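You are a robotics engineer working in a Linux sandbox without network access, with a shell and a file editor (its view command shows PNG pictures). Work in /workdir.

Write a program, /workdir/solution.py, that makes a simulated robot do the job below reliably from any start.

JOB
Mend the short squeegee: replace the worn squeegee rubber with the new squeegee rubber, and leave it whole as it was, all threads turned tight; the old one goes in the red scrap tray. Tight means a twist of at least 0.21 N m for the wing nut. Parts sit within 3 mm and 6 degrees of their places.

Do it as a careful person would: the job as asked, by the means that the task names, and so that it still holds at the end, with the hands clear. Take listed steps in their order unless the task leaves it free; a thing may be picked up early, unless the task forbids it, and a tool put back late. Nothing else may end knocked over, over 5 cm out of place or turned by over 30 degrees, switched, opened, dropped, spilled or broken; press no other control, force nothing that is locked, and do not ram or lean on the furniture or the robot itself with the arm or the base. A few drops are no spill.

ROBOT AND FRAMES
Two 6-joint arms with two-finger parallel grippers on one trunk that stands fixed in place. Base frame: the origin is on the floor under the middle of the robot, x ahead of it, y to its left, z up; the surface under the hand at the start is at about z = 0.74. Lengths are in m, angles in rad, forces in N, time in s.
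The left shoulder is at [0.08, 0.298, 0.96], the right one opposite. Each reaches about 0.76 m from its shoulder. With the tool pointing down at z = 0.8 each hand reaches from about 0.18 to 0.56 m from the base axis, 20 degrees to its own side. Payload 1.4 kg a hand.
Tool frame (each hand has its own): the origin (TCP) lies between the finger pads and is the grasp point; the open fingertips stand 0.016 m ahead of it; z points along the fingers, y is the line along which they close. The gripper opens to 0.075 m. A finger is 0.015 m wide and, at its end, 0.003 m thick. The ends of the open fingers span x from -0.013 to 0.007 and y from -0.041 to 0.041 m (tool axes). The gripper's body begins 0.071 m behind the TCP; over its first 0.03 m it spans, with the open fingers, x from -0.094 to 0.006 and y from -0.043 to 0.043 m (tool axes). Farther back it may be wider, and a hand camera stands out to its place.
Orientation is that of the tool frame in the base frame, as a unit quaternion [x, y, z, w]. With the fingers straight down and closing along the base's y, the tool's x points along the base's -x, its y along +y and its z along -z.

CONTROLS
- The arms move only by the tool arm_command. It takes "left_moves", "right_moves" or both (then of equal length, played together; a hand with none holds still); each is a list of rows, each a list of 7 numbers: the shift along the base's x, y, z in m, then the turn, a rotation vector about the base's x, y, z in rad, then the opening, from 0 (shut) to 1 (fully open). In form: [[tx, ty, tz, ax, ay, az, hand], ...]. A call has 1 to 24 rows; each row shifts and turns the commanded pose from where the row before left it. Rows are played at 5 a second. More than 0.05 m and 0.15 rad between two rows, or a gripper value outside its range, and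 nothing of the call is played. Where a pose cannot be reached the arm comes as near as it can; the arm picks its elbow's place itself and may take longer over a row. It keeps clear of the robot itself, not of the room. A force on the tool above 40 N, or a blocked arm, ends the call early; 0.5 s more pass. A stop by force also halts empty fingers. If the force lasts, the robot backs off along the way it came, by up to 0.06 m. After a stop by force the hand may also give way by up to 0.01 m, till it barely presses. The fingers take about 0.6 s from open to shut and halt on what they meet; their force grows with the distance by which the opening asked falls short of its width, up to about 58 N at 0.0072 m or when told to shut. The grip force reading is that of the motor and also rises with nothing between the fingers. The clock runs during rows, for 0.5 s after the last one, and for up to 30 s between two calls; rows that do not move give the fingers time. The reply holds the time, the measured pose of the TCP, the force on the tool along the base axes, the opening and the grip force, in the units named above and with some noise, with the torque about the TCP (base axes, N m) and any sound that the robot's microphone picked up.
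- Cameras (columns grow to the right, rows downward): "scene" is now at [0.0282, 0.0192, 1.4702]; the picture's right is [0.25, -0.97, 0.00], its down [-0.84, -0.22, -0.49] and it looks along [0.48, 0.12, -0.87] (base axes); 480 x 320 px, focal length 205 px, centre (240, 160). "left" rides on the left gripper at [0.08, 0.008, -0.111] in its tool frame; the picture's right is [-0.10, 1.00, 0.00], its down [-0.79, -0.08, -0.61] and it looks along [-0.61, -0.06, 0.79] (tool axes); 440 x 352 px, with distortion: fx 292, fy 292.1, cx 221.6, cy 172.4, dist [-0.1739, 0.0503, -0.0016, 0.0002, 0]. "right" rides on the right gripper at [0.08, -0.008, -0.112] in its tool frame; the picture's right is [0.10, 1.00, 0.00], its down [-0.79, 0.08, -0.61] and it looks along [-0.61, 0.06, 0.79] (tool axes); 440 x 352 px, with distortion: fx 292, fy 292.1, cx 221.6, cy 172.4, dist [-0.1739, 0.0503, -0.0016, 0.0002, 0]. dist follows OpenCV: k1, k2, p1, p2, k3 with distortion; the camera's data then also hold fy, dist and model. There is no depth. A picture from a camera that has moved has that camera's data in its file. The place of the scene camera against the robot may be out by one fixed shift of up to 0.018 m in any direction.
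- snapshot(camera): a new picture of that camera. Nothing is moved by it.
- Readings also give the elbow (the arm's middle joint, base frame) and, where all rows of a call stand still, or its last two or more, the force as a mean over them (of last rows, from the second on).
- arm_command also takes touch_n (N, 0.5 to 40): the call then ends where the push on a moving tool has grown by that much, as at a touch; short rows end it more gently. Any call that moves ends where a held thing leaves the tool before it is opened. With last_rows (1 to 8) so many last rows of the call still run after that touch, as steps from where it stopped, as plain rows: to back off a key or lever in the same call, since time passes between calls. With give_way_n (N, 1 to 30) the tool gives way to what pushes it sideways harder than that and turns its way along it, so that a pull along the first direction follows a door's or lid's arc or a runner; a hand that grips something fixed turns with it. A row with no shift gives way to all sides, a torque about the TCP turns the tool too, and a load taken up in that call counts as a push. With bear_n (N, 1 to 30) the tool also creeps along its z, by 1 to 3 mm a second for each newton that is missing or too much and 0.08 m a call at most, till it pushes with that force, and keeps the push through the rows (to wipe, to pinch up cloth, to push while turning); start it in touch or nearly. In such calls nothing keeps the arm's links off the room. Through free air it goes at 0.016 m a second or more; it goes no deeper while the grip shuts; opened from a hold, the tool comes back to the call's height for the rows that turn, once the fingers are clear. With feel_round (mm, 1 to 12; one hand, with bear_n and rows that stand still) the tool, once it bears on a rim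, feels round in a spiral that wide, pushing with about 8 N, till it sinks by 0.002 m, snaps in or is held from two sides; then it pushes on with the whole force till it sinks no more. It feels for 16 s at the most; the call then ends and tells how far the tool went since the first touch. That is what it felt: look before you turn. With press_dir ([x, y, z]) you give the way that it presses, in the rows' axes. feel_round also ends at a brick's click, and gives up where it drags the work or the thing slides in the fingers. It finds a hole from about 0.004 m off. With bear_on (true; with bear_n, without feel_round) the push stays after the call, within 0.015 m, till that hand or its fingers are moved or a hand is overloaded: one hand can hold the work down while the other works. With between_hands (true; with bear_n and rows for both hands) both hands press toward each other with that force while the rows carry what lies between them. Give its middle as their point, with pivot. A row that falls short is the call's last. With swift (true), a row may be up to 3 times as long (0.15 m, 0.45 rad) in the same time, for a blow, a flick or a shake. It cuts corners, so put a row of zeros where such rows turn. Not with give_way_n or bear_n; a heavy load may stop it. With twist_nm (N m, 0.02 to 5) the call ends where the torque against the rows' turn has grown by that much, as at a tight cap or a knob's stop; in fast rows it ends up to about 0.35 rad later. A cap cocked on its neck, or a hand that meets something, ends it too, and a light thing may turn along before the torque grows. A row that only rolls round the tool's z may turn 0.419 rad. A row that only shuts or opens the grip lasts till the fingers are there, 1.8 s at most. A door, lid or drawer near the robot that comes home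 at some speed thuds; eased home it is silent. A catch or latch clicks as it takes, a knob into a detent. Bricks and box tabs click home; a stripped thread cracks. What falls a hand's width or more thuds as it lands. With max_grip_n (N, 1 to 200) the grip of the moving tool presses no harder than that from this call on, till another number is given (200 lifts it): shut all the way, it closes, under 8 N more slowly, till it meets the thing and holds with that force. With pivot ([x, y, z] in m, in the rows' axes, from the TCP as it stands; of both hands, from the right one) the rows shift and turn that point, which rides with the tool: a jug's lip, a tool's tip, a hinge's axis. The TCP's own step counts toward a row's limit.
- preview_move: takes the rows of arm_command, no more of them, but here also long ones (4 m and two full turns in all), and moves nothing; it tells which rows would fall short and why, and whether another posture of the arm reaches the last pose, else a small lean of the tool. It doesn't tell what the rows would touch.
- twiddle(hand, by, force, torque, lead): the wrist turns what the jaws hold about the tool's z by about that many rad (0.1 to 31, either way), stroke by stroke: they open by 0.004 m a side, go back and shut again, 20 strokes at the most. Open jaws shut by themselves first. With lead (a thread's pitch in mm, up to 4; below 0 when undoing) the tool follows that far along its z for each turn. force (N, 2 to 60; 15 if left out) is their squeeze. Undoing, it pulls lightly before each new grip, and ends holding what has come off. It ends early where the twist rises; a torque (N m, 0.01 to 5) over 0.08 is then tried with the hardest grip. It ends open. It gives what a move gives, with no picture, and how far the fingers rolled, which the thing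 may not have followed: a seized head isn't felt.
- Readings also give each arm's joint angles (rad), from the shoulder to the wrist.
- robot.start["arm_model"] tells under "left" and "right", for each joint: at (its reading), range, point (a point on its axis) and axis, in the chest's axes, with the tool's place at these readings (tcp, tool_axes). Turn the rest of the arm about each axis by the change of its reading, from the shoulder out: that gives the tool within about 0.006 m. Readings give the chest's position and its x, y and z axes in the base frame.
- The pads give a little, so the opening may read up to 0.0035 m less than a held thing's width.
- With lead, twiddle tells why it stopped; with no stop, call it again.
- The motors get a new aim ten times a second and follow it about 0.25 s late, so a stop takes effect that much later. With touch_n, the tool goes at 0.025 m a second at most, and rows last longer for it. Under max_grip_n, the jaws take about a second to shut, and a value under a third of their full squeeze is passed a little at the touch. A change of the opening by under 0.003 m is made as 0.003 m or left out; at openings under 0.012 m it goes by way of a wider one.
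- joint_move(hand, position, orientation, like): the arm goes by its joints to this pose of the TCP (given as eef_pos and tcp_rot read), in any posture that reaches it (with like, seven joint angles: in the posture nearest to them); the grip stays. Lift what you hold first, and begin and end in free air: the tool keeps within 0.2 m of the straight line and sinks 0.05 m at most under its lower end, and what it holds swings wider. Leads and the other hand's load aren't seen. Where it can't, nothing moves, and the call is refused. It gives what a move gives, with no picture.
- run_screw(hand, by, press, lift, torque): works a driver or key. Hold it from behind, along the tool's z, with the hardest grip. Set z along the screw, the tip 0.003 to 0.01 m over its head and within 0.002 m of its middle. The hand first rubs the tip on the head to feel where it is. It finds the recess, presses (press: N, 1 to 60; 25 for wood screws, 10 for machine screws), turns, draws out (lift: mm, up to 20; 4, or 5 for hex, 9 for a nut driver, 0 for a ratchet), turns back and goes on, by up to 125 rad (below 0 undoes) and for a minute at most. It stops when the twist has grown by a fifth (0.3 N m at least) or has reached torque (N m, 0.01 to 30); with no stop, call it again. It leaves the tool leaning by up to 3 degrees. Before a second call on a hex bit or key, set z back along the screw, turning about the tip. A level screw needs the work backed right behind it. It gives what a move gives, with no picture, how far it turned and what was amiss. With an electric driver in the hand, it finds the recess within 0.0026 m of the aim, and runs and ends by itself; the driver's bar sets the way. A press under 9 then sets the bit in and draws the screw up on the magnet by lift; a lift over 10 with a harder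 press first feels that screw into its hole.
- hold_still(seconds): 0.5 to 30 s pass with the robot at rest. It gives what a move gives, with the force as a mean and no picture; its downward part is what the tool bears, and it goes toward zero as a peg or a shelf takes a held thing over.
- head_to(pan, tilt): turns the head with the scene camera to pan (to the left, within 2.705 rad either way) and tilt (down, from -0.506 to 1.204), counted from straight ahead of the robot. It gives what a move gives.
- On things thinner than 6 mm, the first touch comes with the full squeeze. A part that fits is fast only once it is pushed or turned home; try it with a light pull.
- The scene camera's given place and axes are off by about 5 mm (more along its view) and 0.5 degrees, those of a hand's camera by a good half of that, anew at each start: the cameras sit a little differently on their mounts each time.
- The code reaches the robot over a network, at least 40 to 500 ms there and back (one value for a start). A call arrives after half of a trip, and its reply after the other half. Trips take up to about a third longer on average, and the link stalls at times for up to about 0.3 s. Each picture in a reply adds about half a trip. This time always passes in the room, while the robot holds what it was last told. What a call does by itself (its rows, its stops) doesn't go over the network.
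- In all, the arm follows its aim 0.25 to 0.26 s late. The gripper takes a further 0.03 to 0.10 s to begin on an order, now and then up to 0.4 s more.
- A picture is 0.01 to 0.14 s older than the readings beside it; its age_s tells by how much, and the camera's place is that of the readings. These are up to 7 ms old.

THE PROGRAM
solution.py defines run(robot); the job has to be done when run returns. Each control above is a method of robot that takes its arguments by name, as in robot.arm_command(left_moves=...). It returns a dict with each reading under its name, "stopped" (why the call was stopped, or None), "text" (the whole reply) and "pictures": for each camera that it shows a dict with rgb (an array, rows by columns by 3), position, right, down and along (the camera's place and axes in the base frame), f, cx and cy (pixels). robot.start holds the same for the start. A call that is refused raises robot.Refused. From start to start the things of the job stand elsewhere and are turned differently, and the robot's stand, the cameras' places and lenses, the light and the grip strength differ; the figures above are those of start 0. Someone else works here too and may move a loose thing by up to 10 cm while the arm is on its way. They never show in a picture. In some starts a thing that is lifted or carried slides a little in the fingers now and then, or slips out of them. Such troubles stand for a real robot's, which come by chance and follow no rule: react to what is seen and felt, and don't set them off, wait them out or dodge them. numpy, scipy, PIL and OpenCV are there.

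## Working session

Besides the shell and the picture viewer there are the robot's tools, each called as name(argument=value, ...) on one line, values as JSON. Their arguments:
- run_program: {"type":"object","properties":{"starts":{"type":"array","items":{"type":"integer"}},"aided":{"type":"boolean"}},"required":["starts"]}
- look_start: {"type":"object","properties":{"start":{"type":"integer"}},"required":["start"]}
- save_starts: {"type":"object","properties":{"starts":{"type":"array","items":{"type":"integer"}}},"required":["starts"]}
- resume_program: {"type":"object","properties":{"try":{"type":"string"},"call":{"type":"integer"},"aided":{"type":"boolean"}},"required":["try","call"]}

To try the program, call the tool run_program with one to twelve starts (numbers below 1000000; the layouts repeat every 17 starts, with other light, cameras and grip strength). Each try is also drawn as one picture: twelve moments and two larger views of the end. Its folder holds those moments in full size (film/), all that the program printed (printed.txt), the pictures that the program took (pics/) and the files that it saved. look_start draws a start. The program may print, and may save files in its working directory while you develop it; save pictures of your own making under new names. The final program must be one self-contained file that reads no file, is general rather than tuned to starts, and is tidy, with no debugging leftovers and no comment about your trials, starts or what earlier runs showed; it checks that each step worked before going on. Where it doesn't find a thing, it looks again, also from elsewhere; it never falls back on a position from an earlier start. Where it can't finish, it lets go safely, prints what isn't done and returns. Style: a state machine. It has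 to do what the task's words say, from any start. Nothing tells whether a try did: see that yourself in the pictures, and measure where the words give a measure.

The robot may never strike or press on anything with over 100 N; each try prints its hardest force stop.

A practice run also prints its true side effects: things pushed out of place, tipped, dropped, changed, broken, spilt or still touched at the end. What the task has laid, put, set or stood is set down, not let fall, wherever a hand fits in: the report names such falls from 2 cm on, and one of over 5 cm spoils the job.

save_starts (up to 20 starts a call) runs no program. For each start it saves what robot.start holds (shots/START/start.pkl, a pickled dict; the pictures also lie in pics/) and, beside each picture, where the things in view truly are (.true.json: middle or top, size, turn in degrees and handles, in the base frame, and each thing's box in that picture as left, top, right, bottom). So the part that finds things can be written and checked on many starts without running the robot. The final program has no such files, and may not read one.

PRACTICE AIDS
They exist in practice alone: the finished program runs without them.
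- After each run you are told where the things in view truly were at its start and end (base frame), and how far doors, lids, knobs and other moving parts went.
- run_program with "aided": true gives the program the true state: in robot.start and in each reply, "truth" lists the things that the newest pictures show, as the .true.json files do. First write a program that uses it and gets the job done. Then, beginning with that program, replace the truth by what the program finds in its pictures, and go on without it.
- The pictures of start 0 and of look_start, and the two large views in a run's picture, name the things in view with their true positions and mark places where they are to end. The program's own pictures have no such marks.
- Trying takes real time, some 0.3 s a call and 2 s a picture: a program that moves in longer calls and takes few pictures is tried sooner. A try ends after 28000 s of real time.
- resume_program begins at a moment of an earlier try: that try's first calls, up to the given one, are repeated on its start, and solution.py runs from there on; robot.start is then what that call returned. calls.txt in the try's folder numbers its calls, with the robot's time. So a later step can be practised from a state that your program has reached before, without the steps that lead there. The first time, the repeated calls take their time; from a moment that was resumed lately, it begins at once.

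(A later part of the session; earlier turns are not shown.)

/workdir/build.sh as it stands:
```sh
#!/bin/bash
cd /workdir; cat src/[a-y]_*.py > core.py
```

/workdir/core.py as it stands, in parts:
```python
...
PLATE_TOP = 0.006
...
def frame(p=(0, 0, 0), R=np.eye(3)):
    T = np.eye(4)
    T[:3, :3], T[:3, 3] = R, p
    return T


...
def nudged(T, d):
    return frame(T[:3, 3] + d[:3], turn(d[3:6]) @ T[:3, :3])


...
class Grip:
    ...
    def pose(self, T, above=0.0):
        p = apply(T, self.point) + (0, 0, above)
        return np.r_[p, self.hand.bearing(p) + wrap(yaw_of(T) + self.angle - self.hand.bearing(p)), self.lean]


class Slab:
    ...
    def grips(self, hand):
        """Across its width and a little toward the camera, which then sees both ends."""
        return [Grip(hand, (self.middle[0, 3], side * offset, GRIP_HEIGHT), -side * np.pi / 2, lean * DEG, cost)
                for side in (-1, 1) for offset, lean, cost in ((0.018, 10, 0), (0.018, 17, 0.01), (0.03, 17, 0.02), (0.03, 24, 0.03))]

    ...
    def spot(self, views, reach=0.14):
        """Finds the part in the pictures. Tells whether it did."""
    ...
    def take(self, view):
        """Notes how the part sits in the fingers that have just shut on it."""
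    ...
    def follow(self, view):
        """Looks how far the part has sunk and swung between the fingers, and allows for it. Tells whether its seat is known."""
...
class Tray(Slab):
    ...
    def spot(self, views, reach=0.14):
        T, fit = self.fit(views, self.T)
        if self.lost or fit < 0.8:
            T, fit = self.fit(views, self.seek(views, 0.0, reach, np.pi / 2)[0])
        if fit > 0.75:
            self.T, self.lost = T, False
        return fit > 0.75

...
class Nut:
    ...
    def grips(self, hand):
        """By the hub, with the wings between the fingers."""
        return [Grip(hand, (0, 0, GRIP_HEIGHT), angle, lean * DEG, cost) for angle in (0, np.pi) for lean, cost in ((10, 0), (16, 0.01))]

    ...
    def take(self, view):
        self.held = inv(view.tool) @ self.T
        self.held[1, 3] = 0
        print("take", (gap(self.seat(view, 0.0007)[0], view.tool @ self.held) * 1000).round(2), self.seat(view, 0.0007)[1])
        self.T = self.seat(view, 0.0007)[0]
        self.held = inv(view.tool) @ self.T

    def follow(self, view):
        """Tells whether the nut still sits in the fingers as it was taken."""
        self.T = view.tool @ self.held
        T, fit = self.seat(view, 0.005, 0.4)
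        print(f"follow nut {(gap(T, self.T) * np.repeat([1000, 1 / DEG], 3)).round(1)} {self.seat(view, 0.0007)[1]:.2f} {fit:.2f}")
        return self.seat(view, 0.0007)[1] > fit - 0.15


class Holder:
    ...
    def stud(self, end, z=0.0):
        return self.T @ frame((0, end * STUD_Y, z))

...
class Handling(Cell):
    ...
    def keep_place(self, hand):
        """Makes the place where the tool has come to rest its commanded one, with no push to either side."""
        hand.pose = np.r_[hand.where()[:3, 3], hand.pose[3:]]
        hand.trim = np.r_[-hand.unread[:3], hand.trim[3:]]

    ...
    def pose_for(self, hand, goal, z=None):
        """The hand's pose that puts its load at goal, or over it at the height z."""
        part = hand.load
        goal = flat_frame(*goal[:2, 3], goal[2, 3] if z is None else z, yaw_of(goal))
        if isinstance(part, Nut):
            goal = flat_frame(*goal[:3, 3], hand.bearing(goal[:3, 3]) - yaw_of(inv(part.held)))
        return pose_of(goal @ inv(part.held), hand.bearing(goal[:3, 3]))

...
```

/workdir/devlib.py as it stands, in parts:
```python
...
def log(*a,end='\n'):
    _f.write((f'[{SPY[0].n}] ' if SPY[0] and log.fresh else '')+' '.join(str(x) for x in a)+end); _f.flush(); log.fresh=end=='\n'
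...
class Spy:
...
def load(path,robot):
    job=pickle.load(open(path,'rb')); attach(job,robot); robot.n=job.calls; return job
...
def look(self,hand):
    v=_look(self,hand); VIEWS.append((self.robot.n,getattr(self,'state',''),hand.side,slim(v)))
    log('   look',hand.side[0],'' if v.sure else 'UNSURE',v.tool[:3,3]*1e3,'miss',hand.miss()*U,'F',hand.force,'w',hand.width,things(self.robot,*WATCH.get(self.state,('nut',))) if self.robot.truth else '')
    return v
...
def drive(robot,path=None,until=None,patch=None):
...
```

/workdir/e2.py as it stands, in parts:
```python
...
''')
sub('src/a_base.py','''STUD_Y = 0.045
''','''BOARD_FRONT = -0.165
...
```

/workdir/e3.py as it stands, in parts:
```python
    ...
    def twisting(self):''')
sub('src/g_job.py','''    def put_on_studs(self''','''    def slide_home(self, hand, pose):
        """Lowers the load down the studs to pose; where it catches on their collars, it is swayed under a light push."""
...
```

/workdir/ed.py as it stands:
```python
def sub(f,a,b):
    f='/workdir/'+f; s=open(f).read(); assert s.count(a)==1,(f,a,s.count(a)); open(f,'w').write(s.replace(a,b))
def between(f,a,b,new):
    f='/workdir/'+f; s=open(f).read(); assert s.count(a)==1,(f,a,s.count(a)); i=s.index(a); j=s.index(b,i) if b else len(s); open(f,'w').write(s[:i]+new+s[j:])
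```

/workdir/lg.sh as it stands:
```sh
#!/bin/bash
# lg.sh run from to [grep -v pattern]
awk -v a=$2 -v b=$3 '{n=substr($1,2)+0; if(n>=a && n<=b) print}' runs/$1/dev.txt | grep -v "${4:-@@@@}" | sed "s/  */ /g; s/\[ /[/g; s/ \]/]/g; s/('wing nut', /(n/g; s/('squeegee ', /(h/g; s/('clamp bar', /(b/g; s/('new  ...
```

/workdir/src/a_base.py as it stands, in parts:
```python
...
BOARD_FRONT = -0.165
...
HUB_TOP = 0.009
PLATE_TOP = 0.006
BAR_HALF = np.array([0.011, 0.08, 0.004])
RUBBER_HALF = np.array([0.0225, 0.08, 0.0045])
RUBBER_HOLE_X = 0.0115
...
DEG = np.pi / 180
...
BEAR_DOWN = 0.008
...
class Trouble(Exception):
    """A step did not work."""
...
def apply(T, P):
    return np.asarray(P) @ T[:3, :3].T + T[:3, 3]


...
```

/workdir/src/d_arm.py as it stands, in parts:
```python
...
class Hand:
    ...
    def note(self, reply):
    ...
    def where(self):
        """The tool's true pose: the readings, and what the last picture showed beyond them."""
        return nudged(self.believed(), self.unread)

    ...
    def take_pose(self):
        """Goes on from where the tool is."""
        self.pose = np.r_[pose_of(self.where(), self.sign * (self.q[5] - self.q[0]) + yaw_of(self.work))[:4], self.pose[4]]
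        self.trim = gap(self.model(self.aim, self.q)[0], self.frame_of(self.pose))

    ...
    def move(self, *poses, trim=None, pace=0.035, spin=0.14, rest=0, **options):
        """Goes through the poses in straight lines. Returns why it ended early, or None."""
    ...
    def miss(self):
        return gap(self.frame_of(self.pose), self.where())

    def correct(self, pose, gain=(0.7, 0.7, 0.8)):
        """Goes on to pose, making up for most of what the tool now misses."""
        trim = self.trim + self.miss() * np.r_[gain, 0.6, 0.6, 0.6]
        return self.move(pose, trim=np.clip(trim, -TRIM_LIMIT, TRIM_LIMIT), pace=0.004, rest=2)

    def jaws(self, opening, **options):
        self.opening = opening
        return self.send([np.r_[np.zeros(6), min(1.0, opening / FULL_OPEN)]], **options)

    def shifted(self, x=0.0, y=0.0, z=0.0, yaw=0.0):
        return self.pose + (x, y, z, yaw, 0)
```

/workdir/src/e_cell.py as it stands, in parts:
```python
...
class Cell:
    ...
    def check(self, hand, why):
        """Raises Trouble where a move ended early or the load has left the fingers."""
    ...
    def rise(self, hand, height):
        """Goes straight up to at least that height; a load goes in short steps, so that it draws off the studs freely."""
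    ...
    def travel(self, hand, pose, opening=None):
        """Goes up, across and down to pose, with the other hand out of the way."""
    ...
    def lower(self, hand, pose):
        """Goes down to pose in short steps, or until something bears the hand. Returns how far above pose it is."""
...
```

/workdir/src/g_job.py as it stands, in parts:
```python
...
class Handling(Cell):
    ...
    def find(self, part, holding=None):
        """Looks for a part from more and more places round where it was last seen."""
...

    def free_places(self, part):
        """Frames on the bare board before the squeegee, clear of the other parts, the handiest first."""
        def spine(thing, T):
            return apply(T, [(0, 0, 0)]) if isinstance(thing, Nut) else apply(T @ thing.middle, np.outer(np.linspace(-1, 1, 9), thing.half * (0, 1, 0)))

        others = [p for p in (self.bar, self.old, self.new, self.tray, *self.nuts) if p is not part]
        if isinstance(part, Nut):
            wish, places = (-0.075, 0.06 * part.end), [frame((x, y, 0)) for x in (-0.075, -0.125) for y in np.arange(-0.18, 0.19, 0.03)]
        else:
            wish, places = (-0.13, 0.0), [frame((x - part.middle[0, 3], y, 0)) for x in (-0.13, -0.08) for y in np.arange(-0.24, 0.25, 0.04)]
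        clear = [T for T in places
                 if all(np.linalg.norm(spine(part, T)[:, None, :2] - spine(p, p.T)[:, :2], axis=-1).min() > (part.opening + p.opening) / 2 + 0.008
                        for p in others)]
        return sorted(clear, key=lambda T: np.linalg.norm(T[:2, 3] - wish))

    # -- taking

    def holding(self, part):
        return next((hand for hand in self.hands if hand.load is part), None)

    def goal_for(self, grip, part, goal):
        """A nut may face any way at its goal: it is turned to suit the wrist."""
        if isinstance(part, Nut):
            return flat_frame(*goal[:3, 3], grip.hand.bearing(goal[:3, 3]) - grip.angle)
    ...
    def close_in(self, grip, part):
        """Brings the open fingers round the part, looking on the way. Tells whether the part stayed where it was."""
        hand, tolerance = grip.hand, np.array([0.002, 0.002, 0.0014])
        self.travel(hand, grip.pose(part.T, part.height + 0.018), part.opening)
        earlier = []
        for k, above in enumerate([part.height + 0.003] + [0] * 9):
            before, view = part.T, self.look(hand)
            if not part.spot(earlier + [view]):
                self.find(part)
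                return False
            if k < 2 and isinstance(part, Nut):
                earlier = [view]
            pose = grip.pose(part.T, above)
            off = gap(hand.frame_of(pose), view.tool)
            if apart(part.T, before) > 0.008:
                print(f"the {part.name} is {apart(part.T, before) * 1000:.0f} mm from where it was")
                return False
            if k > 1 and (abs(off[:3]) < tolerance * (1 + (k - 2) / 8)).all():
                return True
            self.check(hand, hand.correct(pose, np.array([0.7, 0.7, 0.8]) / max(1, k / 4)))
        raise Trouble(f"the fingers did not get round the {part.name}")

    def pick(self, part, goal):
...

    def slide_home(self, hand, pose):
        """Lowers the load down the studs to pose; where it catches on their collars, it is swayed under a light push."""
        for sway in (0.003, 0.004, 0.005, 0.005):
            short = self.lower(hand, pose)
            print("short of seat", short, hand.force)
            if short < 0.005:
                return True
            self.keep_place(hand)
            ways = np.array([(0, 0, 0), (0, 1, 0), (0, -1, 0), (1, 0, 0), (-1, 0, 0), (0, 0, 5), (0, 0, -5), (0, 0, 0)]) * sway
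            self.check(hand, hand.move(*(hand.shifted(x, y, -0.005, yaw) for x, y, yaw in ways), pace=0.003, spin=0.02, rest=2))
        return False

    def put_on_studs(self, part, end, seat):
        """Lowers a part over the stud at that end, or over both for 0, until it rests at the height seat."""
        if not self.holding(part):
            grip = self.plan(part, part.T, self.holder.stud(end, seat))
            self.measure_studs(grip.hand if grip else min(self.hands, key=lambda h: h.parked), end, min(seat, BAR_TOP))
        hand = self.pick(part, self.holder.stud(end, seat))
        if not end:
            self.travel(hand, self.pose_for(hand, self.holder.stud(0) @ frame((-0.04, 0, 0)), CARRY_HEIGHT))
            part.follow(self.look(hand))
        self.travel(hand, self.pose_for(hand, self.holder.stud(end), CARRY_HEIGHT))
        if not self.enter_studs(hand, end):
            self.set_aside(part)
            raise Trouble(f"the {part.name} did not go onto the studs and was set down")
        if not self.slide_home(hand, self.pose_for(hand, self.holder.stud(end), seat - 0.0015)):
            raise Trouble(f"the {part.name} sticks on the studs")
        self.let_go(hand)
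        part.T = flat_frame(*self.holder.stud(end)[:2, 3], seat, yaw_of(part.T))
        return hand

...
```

```bash
cd /workdir && ./lg.sh 029_start14 0 2000
```

```text
[432] look l [-10.97 18.2 18.54] miss [-0.81 0.81 29.99 0.03 0.04 0.18] F [4.43 -3.8 8.91] w 0.0441 [(new[444,-41,768],-90,0),(h[479,-40,767],-90,0)]
[433] short of seat 0.01099401780927331 [5.29 -4.36 6.46]
[435] short of seat 0.009946216378955448 [3.8 -4.01 10.57]
[437] short of seat 0.00989653528307394 [3.62 -3.47 11.38]
[439] short of seat 0.009813177013534603 [3.22 -3.79 11.53]
[440] -- (0,0) False
[441] look l [-10.45 17.82 18.43] miss [-0.18 0.98 -5.59 0.02 -0.39 0.19] F [-7.14 5.86 6.53] w 0.0441 [(new[445,-41,769],-90,0),(h[479,-40,767],-90,0)]
[453] short of seat 0.002204403454724363 [5.29 -4.27 5.17]
[453] -- (0,-1.5) True
[454] look l [-11.05 17.94 9.24] miss [-0.73 -0.43 -1.21 -0.1 -0.1 -0.09] F [5.29 -4.27 5.17] w 0.0441 [(new[444,-41,759],-90,0),(h[479,-40,767],-90,0)]
[466] short of seat 0.009531154234257787 [-6.94 5.09 4.41]
[468] short of seat 0.00883514427285579 [-1.53 1.07 9.53]
[470] short of seat 0.008634600647316686 [-1.15 0.91 11.1]
[472] short of seat 0.008642323904408465 [-4.17 2.85 9.83]
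[473] -- (0,1.5) False
[474] look l [-11.9 19.82 18.05] miss [0.38 1.18 -6.38 0.08 0.32 0.35] F [-3.55 1.98 6.62] w 0.0441 [(new[443,-39,768],-90,1),(h[480,-40,767],-90,0)]
[484] short of seat 0.010236108340490147 [-2.95 1.95 5.78]
[486] short of seat 0.009524988155770641 [-6.37 5.62 8.75]
[488] short of seat 0.009049759423568865 [-6.65 5.66 10.18]
[490] short of seat 0.009150864114010358 [-6.95 4.91 11.17]
[491] -- (1.5,0) False
[492] look l [-11.07 20.12 18.36] miss [-0.31 -0.13 -6.17 -0.05 -0.14 0.13] F [-3.07 2.04 7.28] w 0.0441 [(new[444,-39,769],-90,0),(h[480,-40,767],-90,0)]
[503] short of seat 0.010349794591376076 [-6.07 6.07 5.63]
[505] short of seat 0.009720130873809296 [3.11 -4.16 10.87]
[507] short of seat 0.0098652780186969 [1.17 -2.15 11.26]
[509] short of seat 0.009847603248163857 [3.65 -3.44 11.28]
[510] -- (-1.5,0) False
[511] look l [-11.53 20.12 18.04] miss [-0.48 0.04 -5.17 -0.04 0.19 0.01] F [-3.8 2.21 6.16] w 0.0441 [(new[444,-39,768],-90,1),(h[480,-40,767],-90,0)]
[520] short of seat 0.010168629969222565 [-0.68 -0.22 6.6]
[522] short of seat 0.009431940403744506 [-6.05 2.92 7.45]
[524] short of seat 0.009097275313961057 [-6.7 3.47 9.09]
[526] short of seat 0.009122576943993925 [-6.1 4.34 9.07]
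[527] -- (1.2,1.2) False
[528] look l [-10.81 20.33 18.24] miss [-0.11 0.1 -6.08 -0.16 -0.01 0.06] F [-3.95 1.48 7.85] w 0.0441 [(new[445,-39,769],-90,0),(h[480,-40,767],-90,0)]
[542] short of seat 0.001888652210173744 [-0.43 0.88 5.21]
[542] -- (-1.2,-1.2) True
[543] look l [-11.91 19.43 8.78] miss [-1.07 -1.62 -0.75 -0.11 -0.04 -0.18] F [-0.43 0.88 5.21] w 0.0441 [(new[444,-39,759],-90,0),(h[479,-39,767],-90,0)]
[555] short of seat 0.00972513634096914 [4.16 -4.15 8.04]
[557] short of seat 0.009047815497375475 [-6.48 6.1 8.07]
[559] short of seat 0.008642923089485596 [-4.21 3.53 9.16]
[561] short of seat 0.00861542207013679 [-6.81 6.4 9.56]
[562] -- (1.2,-1.2) False
[563] look l [-10.81 18.47 18.18] miss [-0.15 0.4 -6.54 -0.03 -0.05 0.34] F [-6.13 5.43 5.55] w 0.0441 [(new[445,-41,768],-90,0),(h[479,-40,767],-90,0)]
[574] short of seat 0.009890925871494285 [3.9 -3.57 10.51]
[576] short of seat 0.009276479971797074 [3.11 -3.37 12.07]
[578] short of seat 0.009475033122363922 [-1.76 1.08 9.99]
[580] short of seat 0.009290133165094822 [-3. 1.6 10.21]
[581] -- (-1.2,1.2) False
[582] look l [-12.16 20.48 18.08] miss [0.03 0.32 -5.76 -0.14 0.13 0.2] F [-4.99 2.59 6.29] w 0.0441 [(new[443,-39,768],-90,1),(h[479,-40,767],-90,0)]
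[596] short of seat 0.0019152876528373795 [4.38 -4.72 6.46]
[596] -- (0,0) True
[597] look l [-11.65 19.7 9.01] miss [-0.13 -0.69 -0.98 0.08 0.05 -0.27] F [4.38 -4.72 6.46] w 0.0441 [(new[444,-39,759],-90,0),(h[479,-39,767],-90,0)]
[609] short of seat 0.009279469274455165 [0.17 0.04 4.34]
[611] short of seat 0.005371571743461326 [-6.85 6.02 4.83]
[613] short of seat 0.004913826615249856 [-6.82 5.56 5.66]
[613] -- (0,0) True
[614] look l [-11.37 19.46 13.76] miss [-0.4 -0.45 -5.73 -0.23 -0.07 -0.37] F [-6.82 5.56 5.66] w 0.0441 [(new[444,-40,765],-89,4),(h[479,-40,767],-90,0)]
```

```bash
cd /workdir && cat > solution.py <<'E'
import sys; sys.path.insert(0,'/workdir')
from devlib import *
def run(robot):
    robot=Spy(robot); job=load('/workdir/runs/025_start14/s_431.pkl',robot); h=job.hands[0]
    h.note(robot.start); h.aim=nudged(h.read,np.r_[0,0,-0.005,0,0,0]); job.look(h); h.take_pose(); job.keep_place(h)
    held=job.new.held.copy()
    offs=((0,-1.5),(0,1.5),(1.5,0),(-1.5,0),(1.2,1.2),(-1.2,1.2),(1.2,-1.2))
    for mode in ('push','open'):
      for off in offs:
        goal=job.holder.stud(0)@frame((off[0]/1e3,off[1]/1e3,0)); pose=job.pose_for(h,goal,PLATE_TOP-0.0015)
        s=job.lower(h,pose); log('--',mode,off,'%.1f'%(s*1e3),h.force)
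        if s>0.005:
            if mode=='push':
                for k in range(7):
                    h.move(h.shifted(z=-0.0025),rest=2); s=h.where()[2,3]-pose[2]; log('    %.1f'%(s*1e3),h.force)
                    if s<0.005 or h.force[2]>30: break
                job.look(h)
            else:
                job.keep_place(h); h.jaws(h.width+0.008); job.look(h); job.look(h)
                job.new.spot([job.look(h)],0.02); g=job.new.grips(h)
                p=job.pose_for(h,goal,job.new.T[2,3]); h.correct(p); h.correct(p); h.jaws(0); job.new.take(job.look(h))
        job.keep_place(h); job.rise(h,0.033); job.new.follow(job.look(h))
E
```

```text
(no output)
```

resume_program(try="025_start14", call=426, aided=true)

```text
start 14: the program crashed; ended at 931 s after 152 calls; force stops 0; side effects: none; picture: runs/030_start14/film.png
truly, at the start (base frame, m): new squeegee rubber middle [0.469, 0.195, 0.761], turned -90.0 degrees; clamp bar middle [0.455, -0.04, 0.768], turned -90.0 degrees; wing nut middle [0.455, 0.005, 0.781], turned -90.0 degrees; wing nut middle [0.455, -0.085, 0.781], turned -90.0 degrees; worn squeegee rubber middle [0.444, -0.04, 0.759], turned -90.0 degrees; squeegee work board middle [0.425, -0.04, 0.748], turned -90.0 degrees; squeegee holder middle [0.479, -0.04, 0.767], turned -90.0 degrees; red scrap tray middle [0.475, -0.28, 0.761], turned -90.0 degrees
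truly, at the end (base frame, m): new squeegee rubber middle [0.443, -0.04, 0.759], turned -90.0 degrees; clamp bar middle [0.327, -0.041, 0.753], turned -90.0 degrees; wing nut middle [0.379, 0.02, 0.758], turned -41.0 degrees; wing nut middle [0.38, -0.101, 0.758], turned 29.0 degrees; worn squeegee rubber middle [0.474, -0.284, 0.757], turned -89.0 degrees; red scrap tray top [0.475, -0.28, 0.753], turned -90.0 degrees; squeegee holder middle [0.479, -0.04, 0.767], turned -90.0 degrees; squeegee work board middle [0.425, -0.04, 0.748], turned -90.0 degrees; red scrap tray middle [0.475, -0.28, 0.761], turned -90.0 degrees; squeegee leaflet middle [0.75, 0.045, 0.873], turned -100.0 degrees
Traceback (most recent call last):
  File "solution.py", line 22, in run
    job.keep_place(h); job.rise(h,0.033); job.new.follow(job.look(h))
                       ~~~~~~~~^^^^^^^^^
  File "/workdir/core.py", line 1031, in rise
    self.check(hand, hand.correct(hand.shifted(z=np.clip(height - hand.pose[2], 0, 0.007)), (0.8, 0.8, 0.5)))
    ~~~~~~~~~~^^^^^^^^^^^^^^^^^^^^^^^^^^^^^^^^^^^^^^^^^^^^^^^^^^^^^^^^^^^^^^^^^^^^^^^^^^^^^^^^^^^^^^^^^^^^^^^
  File "/workdir/core.py", line 1020, in check
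    raise Trouble(f"the {part.name} slipped out of the fingers")
core.Trouble: the new rubber slipped out of the fingers
```

```bash
cd /workdir && ./lg.sh 030_start14 0 2000 | sed 's/miss.*F/F/'
```

```text
[432] look l [-10.97 18.2 18.54] F [4.43 -3.8 8.91] w 0.0441 [(new[444,-41,768],-90,0),(h[479,-40,767],-90,0)]
[433] -- push (0,-1.5) 10.9 [5.23 -4.02 6.62]
[434] 10.4 [4.55 -3.49 9.15]
[435] 9.8 [1.27 -0.81 10.47]
[436] 9.3 [-2.66 2.04 11.76]
[437] 8.8 [1.03 -1.06 15.96]
[438] 8.3 [-1.45 1.26 18.38]
[439] 7.5 [-5.22 4.57 20.13]
[440] 7.1 [-3.24 2.74 23.01]
[441] look l [-10.72 17.87 18.21] F [-3.24 2.74 23.01] w 0.0441 [(new[444,-41,768],-90,1),(h[479,-40,767],-90,0)]
[445] look l [-12.27 19.6 25.99] F [-0.31 0.67 -3.75] w 0.0441 [(new[443,-39,776],-90,0),(h[479,-40,767],-90,0)]
[445] follow new rubber [-0. -0. -0.1 -0.1 0. 0.] 0.55 0.56
[452] -- push (0,1.5) 7.7 [3.53 -4.12 11.02]
[453] 7.1 [-3.39 1.02 12.22]
[454] 6.4 [1.38 -2.57 16.67]
[455] 5.9 [0.73 -2.22 19.24]
[456] 5.5 [-0.21 -1.69 21.25]
[457] 5.0 [-0.69 -0.88 23.56]
[458] 3.8 [-2.01 0.24 25.59]
[459] look l UNSURE [-10.75 20.11 13.35] F [-2.01 0.24 25.59] w 0.0441 [(new[445,-41,768],-90,1),(h[480,-40,767],-90,0)]
[463] look l [-12.16 19.85 31.37] F [-1.99 1.48 -3.04] w 0.0441 [(new[443,-39,781],-90,1),(h[480,-40,767],-90,0)]
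[463] follow new rubber [0. 0.1 0.1 0.6 -0. -0.] 0.64 0.64
[470] -- push (1.5,0) 8.6 [-4.32 2.91 5.37]
[471] 8.3 [1.29 -1.63 10.23]
[472] 7.8 [-1.1 0.96 12.25]
[473] 7.1 [1.38 -1.65 16.28]
[474] 6.5 [-1.27 1.05 17.68]
[475] 6.1 [0.04 -0.29 20.84]
[476] 5.5 [-0.77 0.02 23.7]
[477] 4.8 [-3.28 2.03 26.09]
[478] look l UNSURE [-10.03 19.79 13.91] F [-3.28 2.03 26.09] w 0.0441 [(new[445,-40,768],-90,1),(h[480,-40,767],-90,0)]
[482] look l [-11.62 19.98 30.46] F [-0.75 0.36 -2.95] w 0.0441 [(new[444,-39,780],-90,0),(h[480,-40,767],-90,0)]
[482] follow new rubber [0. 0. 0.2 0.1 -0. -0.] 0.62 0.62
[492] -- push (-1.5,0) 1.4 [-0.16 -0.01 1.39]
[497] look l [-12.69 20.16 32.65] F [2.79 -2.11 -3.82] w 0.0441 [(new[443,-39,783],-90,0),(h[479,-40,767],-90,0)]
[497] follow new rubber [0. -0. 0. 0. -0. -0.] 0.70 0.70
[508] -- push (1.2,1.2) 0.7 [-0.88 0.03 1.63]
[513] look l [-11.98 20.1 31.89] F [0.81 -0.89 -3.46] w 0.0441 [(new[443,-39,782],-90,0),(h[479,-40,767],-90,0)]
[513] follow new rubber [0. -0. 0. -0. -0. 0.] 0.68 0.68
[524] -- push (-1.2,1.2) 0.6 [-4.16 3.75 1.22]
[529] look l [-12.97 20.57 32.14] F [1.28 -0.96 -3.91] w 0.0441 [(new[442,-38,782],-90,0),(h[479,-39,767],-90,0)]
[529] follow new rubber [0. 0. 0.1 0.1 -0. -0.] 0.68 0.68
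[538] -- push (1.2,-1.2) 8.3 [-7.64 7.09 6.31]
[539] 7.7 [-5.56 5.03 9.06]
[540] 7.2 [-2.66 2.46 12.16]
[541] 6.7 [-0.64 0.47 15.64]
[542] 6.1 [0.62 -0.21 19.25]
[543] 5.5 [-0.26 0.34 21.83]
[544] 5.0 [-0.93 0.71 24.14]
[545] look l [-10.56 18.26 18.06] F [-0.93 0.71 24.14] w 0.0441 [(new[445,-41,768],-90,0),(h[479,-40,767],-90,0)]
[548] look l [-12.13 19.17 27.65] F [-3.61 2.56 -1.82] w 0.0441 [(new[443,-40,778],-90,0),(h[479,-40,767],-90,0)]
[548] follow new rubber [0. 0. -0.1 0.1 -0. 0.] 0.61 0.61
[555] -- open (0,-1.5) 7.8 [-6.96 5.32 10.26]
[557] look l [-9.61 15.79 11.41] F [-2.17 1.7 4.41] w 0.0521 [(new[444,-40,759],-90,6),(h[480,-40,767],-90,0)]
[558] look l [-9.47 16.04 11.67] F [-2.17 1.7 4.41] w 0.0521 [(new[444,-40,759],-90,6),(h[480,-40,767],-90,0)]
[559] look l [-9.55 16.08 11.42] F [-2.17 1.7 4.41] w 0.0521 [(new[444,-40,759],-90,6),(h[480,-40,767],-90,0)]
[563] look l [-11.69 18.12 15.18] F [-3.79 2.9 -0.06] w 0.0442 [(new[444,-41,761],-90,7),(h[479,-40,767],-90,0)]
[567] look l [-12.33 18.81 28.52] F [2.62 -2.07 -3.46] w 0.0442 [(new[443,-40,774],-90,6),(h[479,-40,767],-90,0)]
[567] follow new rubber [0. -0. 0. -0. 0. -0.] 0.53 0.53
[574] -- open (0,1.5) 7.4 [-2.89 1.72 7.47]
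[576] look l [-11.99 18.21 16.36] F [-0.66 0.17 3.5] w 0.0523 [(new[444,-39,766],-90,11),(h[479,-40,767],-90,0)]
[577] look l [-12.05 18.22 16.25] F [-0.66 0.17 3.5] w 0.0523 [(new[444,-39,766],-90,11),(h[479,-40,767],-90,0)]
[578] look l [-11.95 18.34 16.4] F [-0.66 0.17 3.5] w 0.0523 [(new[444,-39,766],-90,11),(h[479,-40,767],-90,0)]
[582] look l [-6.14 21.51 25.72] F [-0.35 1. 0.26] w 0.0 [(new[443,-40,759],-90,6),(h[479,-40,767],-90,0)]
```

```bash
cd /workdir && cat > e4.py <<'E'
from ed import *
between('src/g_job.py','''    def slide_home(self''','''    def put_on_studs(self''','''    def slide_home(self, hand, pose):
        """Lowers the load down the studs to pose, and anew where it catches on their collars. Returns how far above pose it is."""
        short = self.lower(hand, pose)
        for _ in range(5):
            print("short of seat", short, hand.force, hand.miss()[:3] * 1000)
            if short < 0.004:
                break
            self.keep_place(hand)
            self.check(hand, hand.move(hand.shifted(z=0.005), rest=1))
            self.check(hand, hand.correct(np.r_[pose[:2], hand.pose[2:]], (0.8, 0.8, 0)))
            short = self.lower(hand, pose)
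        return short

''')
sub('src/g_job.py','''        if not self.slide_home(hand, self.pose_for(hand, self.holder.stud(end), seat - 0.0015)):
''','''        if self.slide_home(hand, self.pose_for(hand, self.holder.stud(end), seat - 0.0015)) > 0.013:
''')
E
python e4.py && ./build.sh && cat > solution.py <<'E'
import sys; sys.path.insert(0,'/workdir')
from devlib import *
def run(robot):
    robot=Spy(robot); job=load('/workdir/runs/025_start14/s_431.pkl',robot); h=job.hands[0]
    h.note(robot.start); h.aim=nudged(h.read,np.r_[0,0,-0.005,0,0,0]); job.look(h); h.take_pose(); job.keep_place(h)
    offs=((0,-1.5),(0,1.5),(1.5,0),(-1.5,0),(1.2,1.2),(-1.2,1.2),(1.2,-1.2))*2
    for off in offs:
        goal=job.holder.stud(0)@frame((off[0]/1e3,off[1]/1e3,0)); pose=job.pose_for(h,goal,PLATE_TOP-0.0015)
        s=job.lower(h,pose); log('--',off,'%.1f'%(s*1e3),h.force)
        if s>0.005: job.slide_home(h,job.pose_for(h,job.holder.stud(0),PLATE_TOP-0.0015))
        job.keep_place(h); job.rise(h,0.033); job.new.follow(job.look(h))
E
```

```text
(no output)
```

resume_program(try="025_start14", call=426, aided=true)

```text
start 14: the program ran to its end; ended at 1170 s after 326 calls; force stops 0; side effects: squeegee rubber is still touched; picture: runs/031_start14/film.png
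truly, at the start (base frame, m): new squeegee rubber middle [0.469, 0.195, 0.761], turned -90.0 degrees; clamp bar middle [0.455, -0.04, 0.768], turned -90.0 degrees; wing nut middle [0.455, 0.005, 0.781], turned -90.0 degrees; wing nut middle [0.455, -0.085, 0.781], turned -90.0 degrees; worn squeegee rubber middle [0.444, -0.04, 0.759], turned -90.0 degrees; squeegee work board middle [0.425, -0.04, 0.748], turned -90.0 degrees; squeegee holder middle [0.479, -0.04, 0.767], turned -90.0 degrees; red scrap tray middle [0.475, -0.28, 0.761], turned -90.0 degrees
truly, at the end (base frame, m): new squeegee rubber middle [0.443, -0.04, 0.781], turned -90.0 degrees; clamp bar middle [0.327, -0.041, 0.753], turned -90.0 degrees; wing nut middle [0.379, 0.02, 0.758], turned -41.0 degrees; wing nut middle [0.38, -0.101, 0.758], turned 29.0 degrees; worn squeegee rubber middle [0.474, -0.284, 0.757], turned -89.0 degrees; red scrap tray top [0.475, -0.28, 0.753], turned -90.0 degrees; squeegee work board middle [0.425, -0.04, 0.748], turned -90.0 degrees; squeegee holder middle [0.479, -0.04, 0.767], turned -90.0 degrees; red scrap tray middle [0.475, -0.28, 0.761], turned -90.0 degrees; squeegee leaflet middle [0.75, 0.045, 0.873], turned -100.0 degrees
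```

```bash
cd /workdir && ./lg.sh 031_start14 0 2000 "look\|follow"
```

```text
[433] -- (0,-1.5) 10.9 [5.22 -4.02 6.64]
[434] short of seat 0.010106047837268591 [4.01 -3.56 9.79] [-0.7 1.2 -5.59]
[439] short of seat 0.010714049240022092 [4.44 -4.64 6.97] [0.09 -1.06 -4.61]
[444] short of seat 0.010840119053961522 [2.21 -1.78 6.51] [0.89 -0.35 -4.13]
[453] short of seat 0.001823137375200153 [4.15 -4.35 6.78] [0.24 -0.17 -1.82]
[464] -- (0,1.5) 8.3 [-6.93 4.61 6.64]
[465] short of seat 0.007730058854725535 [-5.37 3.43 9.09] [0.92 -1.41 -7.73]
[470] short of seat 0.008418454833481814 [3.05 -2.85 7.9] [0.84 -0.74 -4.69]
[476] short of seat 0.008102821290388772 [-5.5 4.25 7.4] [0.4 -0.8 -6.68]
[482] short of seat 0.0076812632984944035 [0.61 -0.88 10.25] [0.78 -1.3 -6.58]
[489] short of seat 0.00028419659980178334 [-6.96 5.94 0.58] [0.77 -0.43 -0.28]
[500] -- (1.5,0) 8.5 [-7.68 6.58 5.04]
[501] short of seat 0.008648512911736874 [3.38 -3.3 8.05] [0.36 0.92 -8.65]
[509] short of seat 0.0008186559416481767 [-1.21 0.72 1.43] [0.52 -0.22 -0.82]
[525] -- (-1.5,0) 1.3 [-7.21 6.2 0.36]
[538] -- (1.2,1.2) 8.0 [0.96 -1.01 6.23]
[539] short of seat 0.007738611153406058 [2.38 -2.49 8.35] [-0.52 -0.75 -7.74]
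[546] short of seat 0.00050361694505709 [5.13 -4.34 1.56] [0.54 -1.09 -0.5]
[559] -- (-1.2,1.2) 8.5 [0.33 -0.42 4.85]
[560] short of seat 0.007513609125357699 [-7.14 5.51 5.9] [1.68 -1.49 -7.51]
[567] short of seat 0.00020457549710911627 [4.73 -4.7 2.] [0.9 -1.23 -0.2]
[579] -- (1.2,-1.2) 8.8 [2.88 -3.31 4.7]
[580] short of seat 0.008420181283749788 [4.67 -5.07 6.6] [-0.66 0.39 -7.21]
[586] short of seat 0.007635635907405925 [-2.2 2.18 6.93] [1.3 -0.12 -6.22]
[592] short of seat 0.007468358209143771 [-6.81 5.87 7.71] [1.32 -0.53 -6.83]
[599] short of seat 0.0005143076308762855 [-2.87 2.06 -0.37] [0.73 -0.41 -0.51]
[613] -- (0,-1.5) 8.4 [1.04 -0.84 6.14]
[614] short of seat 0.007334279925127318 [2.84 -3.51 12.31] [-0.85 -0.39 -7.33]
[619] short of seat 0.008079052929802141 [-6.53 5.57 4.64] [0.14 0.28 -4.74]
[624] short of seat 0.008390579053405657 [4.47 -4.82 6.62] [0.85 -0.76 -4.31]
[631] short of seat 0.0010167932345775156 [-0.41 0.37 0.96] [0.89 -0.94 -1.02]
[645] -- (0,1.5) 8.3 [4.25 -4.21 8.13]
[646] short of seat 0.006873647103240701 [-5.81 4.52 11.66] [1.04 -1.38 -6.87]
[651] short of seat 0.008165882508769807 [-7.45 6.87 5.59] [1.57 -1.22 -5.29]
[658] short of seat 0.0018357557295433525 [-4.98 4.06 0.69] [1.26 -0.64 -1.84]
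[674] -- (1.5,0) 0.9 [-6.12 4.91 1.14]
[689] -- (-1.5,0) 0.5 [-6.17 5.24 0.61]
[705] -- (1.2,1.2) 0.2 [-7.58 5.8 0.74]
[719] -- (-1.2,1.2) 8.7 [1.55 -0.96 4.89]
[720] short of seat 0.007071571913993369 [1.53 -1.88 11.77] [-0.04 -1.8 -7.07]
[725] short of seat 0.00782694818516919 [4.16 -4.44 7.89] [0.33 -1.36 -4.76]
[730] short of seat 0.007845155743188278 [-6.87 5.72 4.72] [1.43 -0.96 -4.02]
[737] short of seat 0.0015046903019182052 [-1.73 1.08 0.43] [0.91 -0.09 -1.5]
[753] -- (1.2,-1.2) 1.3 [-5.69 5.11 2.29]
```

```bash
cd /workdir && cat > e5.py <<'E'
from ed import *
between('src/g_job.py','''    def free_places(self, part):''','''    # -- taking''','''    def room(self, part, T):
        """The gap that is left between the open fingers round the part at T and the nearest other thing."""
        def spine(thing, F):
            if isinstance(thing, Nut):
                return F[None, :2, 3]
            return apply(F @ thing.middle, np.outer(np.linspace(-1, 1, 17), thing.half * (0, 1, 0)))[:, :2]

        others = [(spine(p, p.T), p.opening / 2) for p in (self.bar, self.old, self.new, self.tray, *self.nuts) if p is not part]
        others += [(spine(self.bar, frame((x, 0, 0))), 0.025) for x in (-RUBBER_HOLE_X, HANDLE_X)]
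        return min(np.linalg.norm(spine(part, T)[:, None] - points, axis=-1).min() - half for points, half in others) - part.opening / 2

    def free_places(self, part):
        """Frames on the bare board before the squeegee, clear of the other parts, the handiest first."""
        if isinstance(part, Nut):
            wish, places = (-0.075, 0.06 * part.end), [frame((x, y, 0)) for x in (-0.075, -0.125) for y in np.arange(-0.18, 0.19, 0.03)]
        else:
            wish, places = (-0.13, 0.0), [frame((x - part.middle[0, 3], y, 0)) for x in (-0.13, -0.08) for y in np.arange(-0.24, 0.25, 0.04)]
        return sorted((T for T in places if self.room(part, T) > 0.008), key=lambda T: np.linalg.norm(T[:2, 3] - wish))

''')
sub('src/a_base.py','''PLATE_TOP = 0.006
''','''PLATE_TOP = 0.006
HANDLE_X = 0.047
''')
sub('src/g_job.py','''            self.check(hand, hand.correct(pose, np.array([0.7, 0.7, 0.8]) / max(1, k / 4)))
        raise Trouble(f"the fingers did not get round the {part.name}")
''','''            if k > 1 and hand.force[2] > 12 and off[2] < -0.002:
                self.draw_clear(grip, part)
                return False
            self.check(hand, hand.correct(pose, np.array([0.7, 0.7, 0.8]) / max(1, k / 4)))
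        raise Trouble(f"the fingers did not get round the {part.name}")

    def draw_clear(self, grip, part):
        """Makes room for the fingers: their tips press on a slab and draw it away from what it lies against."""
        hand, top = grip.hand, apply(part.T, (grip.point[0], 0, part.height))
        self.keep_place(hand)
        if isinstance(part, Nut) or np.linalg.norm(part.T[:2, 3]) < 0.004:
            raise Trouble(f"something bars the fingers' way to the {part.name}")
        ways = [0.025 * np.array([np.cos(a), np.sin(a), 0]) for a in np.arange(0, 360, 30) * DEG]
        way = max((w for w in ways if BOARD_FRONT + 0.015 < (top + w)[0] < 0.13), key=lambda w: self.room(part, frame(w) @ part.T))
        self.travel(hand, np.r_[top + (0, 0, 0.018), hand.pose[3:]], 0.006)
        self.look(hand)
        self.lower(hand, np.r_[top, hand.pose[3:]])
        self.keep_place(hand)
        self.check(hand, hand.move(hand.shifted(z=-BEAR_DOWN), hand.shifted(*way[:2] * 1.2, -BEAR_DOWN), pace=0.003, rest=1))
        self.keep_place(hand)
        self.find(part)
''')
E
python e5.py && ./build.sh && cat > solution.py <<'E'
import sys; sys.path.insert(0,'/workdir')
from devlib import *
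def run(robot): drive(robot,'/workdir/runs/025_start9/s_584.pkl',until='fit_nut')
E
```

```text
(no output)
```

resume_program(try="025_start9", call=584, aided=true)

```text
start 9: the program ran to its end; ended at 2108 s after 926 calls; force stops 0; side effects: none; picture: runs/032_start9/film.png
truly, at the start (base frame, m): new squeegee rubber middle [0.519, 0.295, 0.761], turned -90.0 degrees; clamp bar middle [0.505, 0.06, 0.768], turned -90.0 degrees; wing nut middle [0.505, 0.105, 0.781], turned -90.0 degrees; wing nut middle [0.505, 0.015, 0.781], turned -90.0 degrees; worn squeegee rubber middle [0.493, 0.06, 0.759], turned -90.0 degrees; red scrap tray top [0.525, -0.18, 0.753], turned -90.0 degrees; squeegee work board middle [0.475, 0.06, 0.748], turned -90.0 degrees; squeegee holder middle [0.529, 0.06, 0.767], turned -90.0 degrees; red scrap tray middle [0.525, -0.18, 0.761], turned -90.0 degrees; squeegee leaflet middle [0.742, 0.109, 0.873], turned -94.0 degrees
truly, at the end (base frame, m): new squeegee rubber middle [0.494, 0.059, 0.759], turned -90.0 degrees; clamp bar middle [0.461, 0.106, 0.753], turned -90.0 degrees; wing nut middle [0.434, 0.118, 0.758], turned -9.0 degrees; wing nut middle [0.433, 0.0, 0.758], turned -40.0 degrees; worn squeegee rubber middle [0.525, -0.182, 0.757], turned -89.0 degrees; red scrap tray top [0.526, -0.18, 0.753], turned -90.0 degrees; red scrap tray middle [0.526, -0.18, 0.761], turned -90.0 degrees; squeegee work board middle [0.476, 0.06, 0.748], turned -90.0 degrees
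given_up {('unscrew_nut', -1): 1, ('fit_new', -1): 2, ('fit_bar', -1): 8}
```

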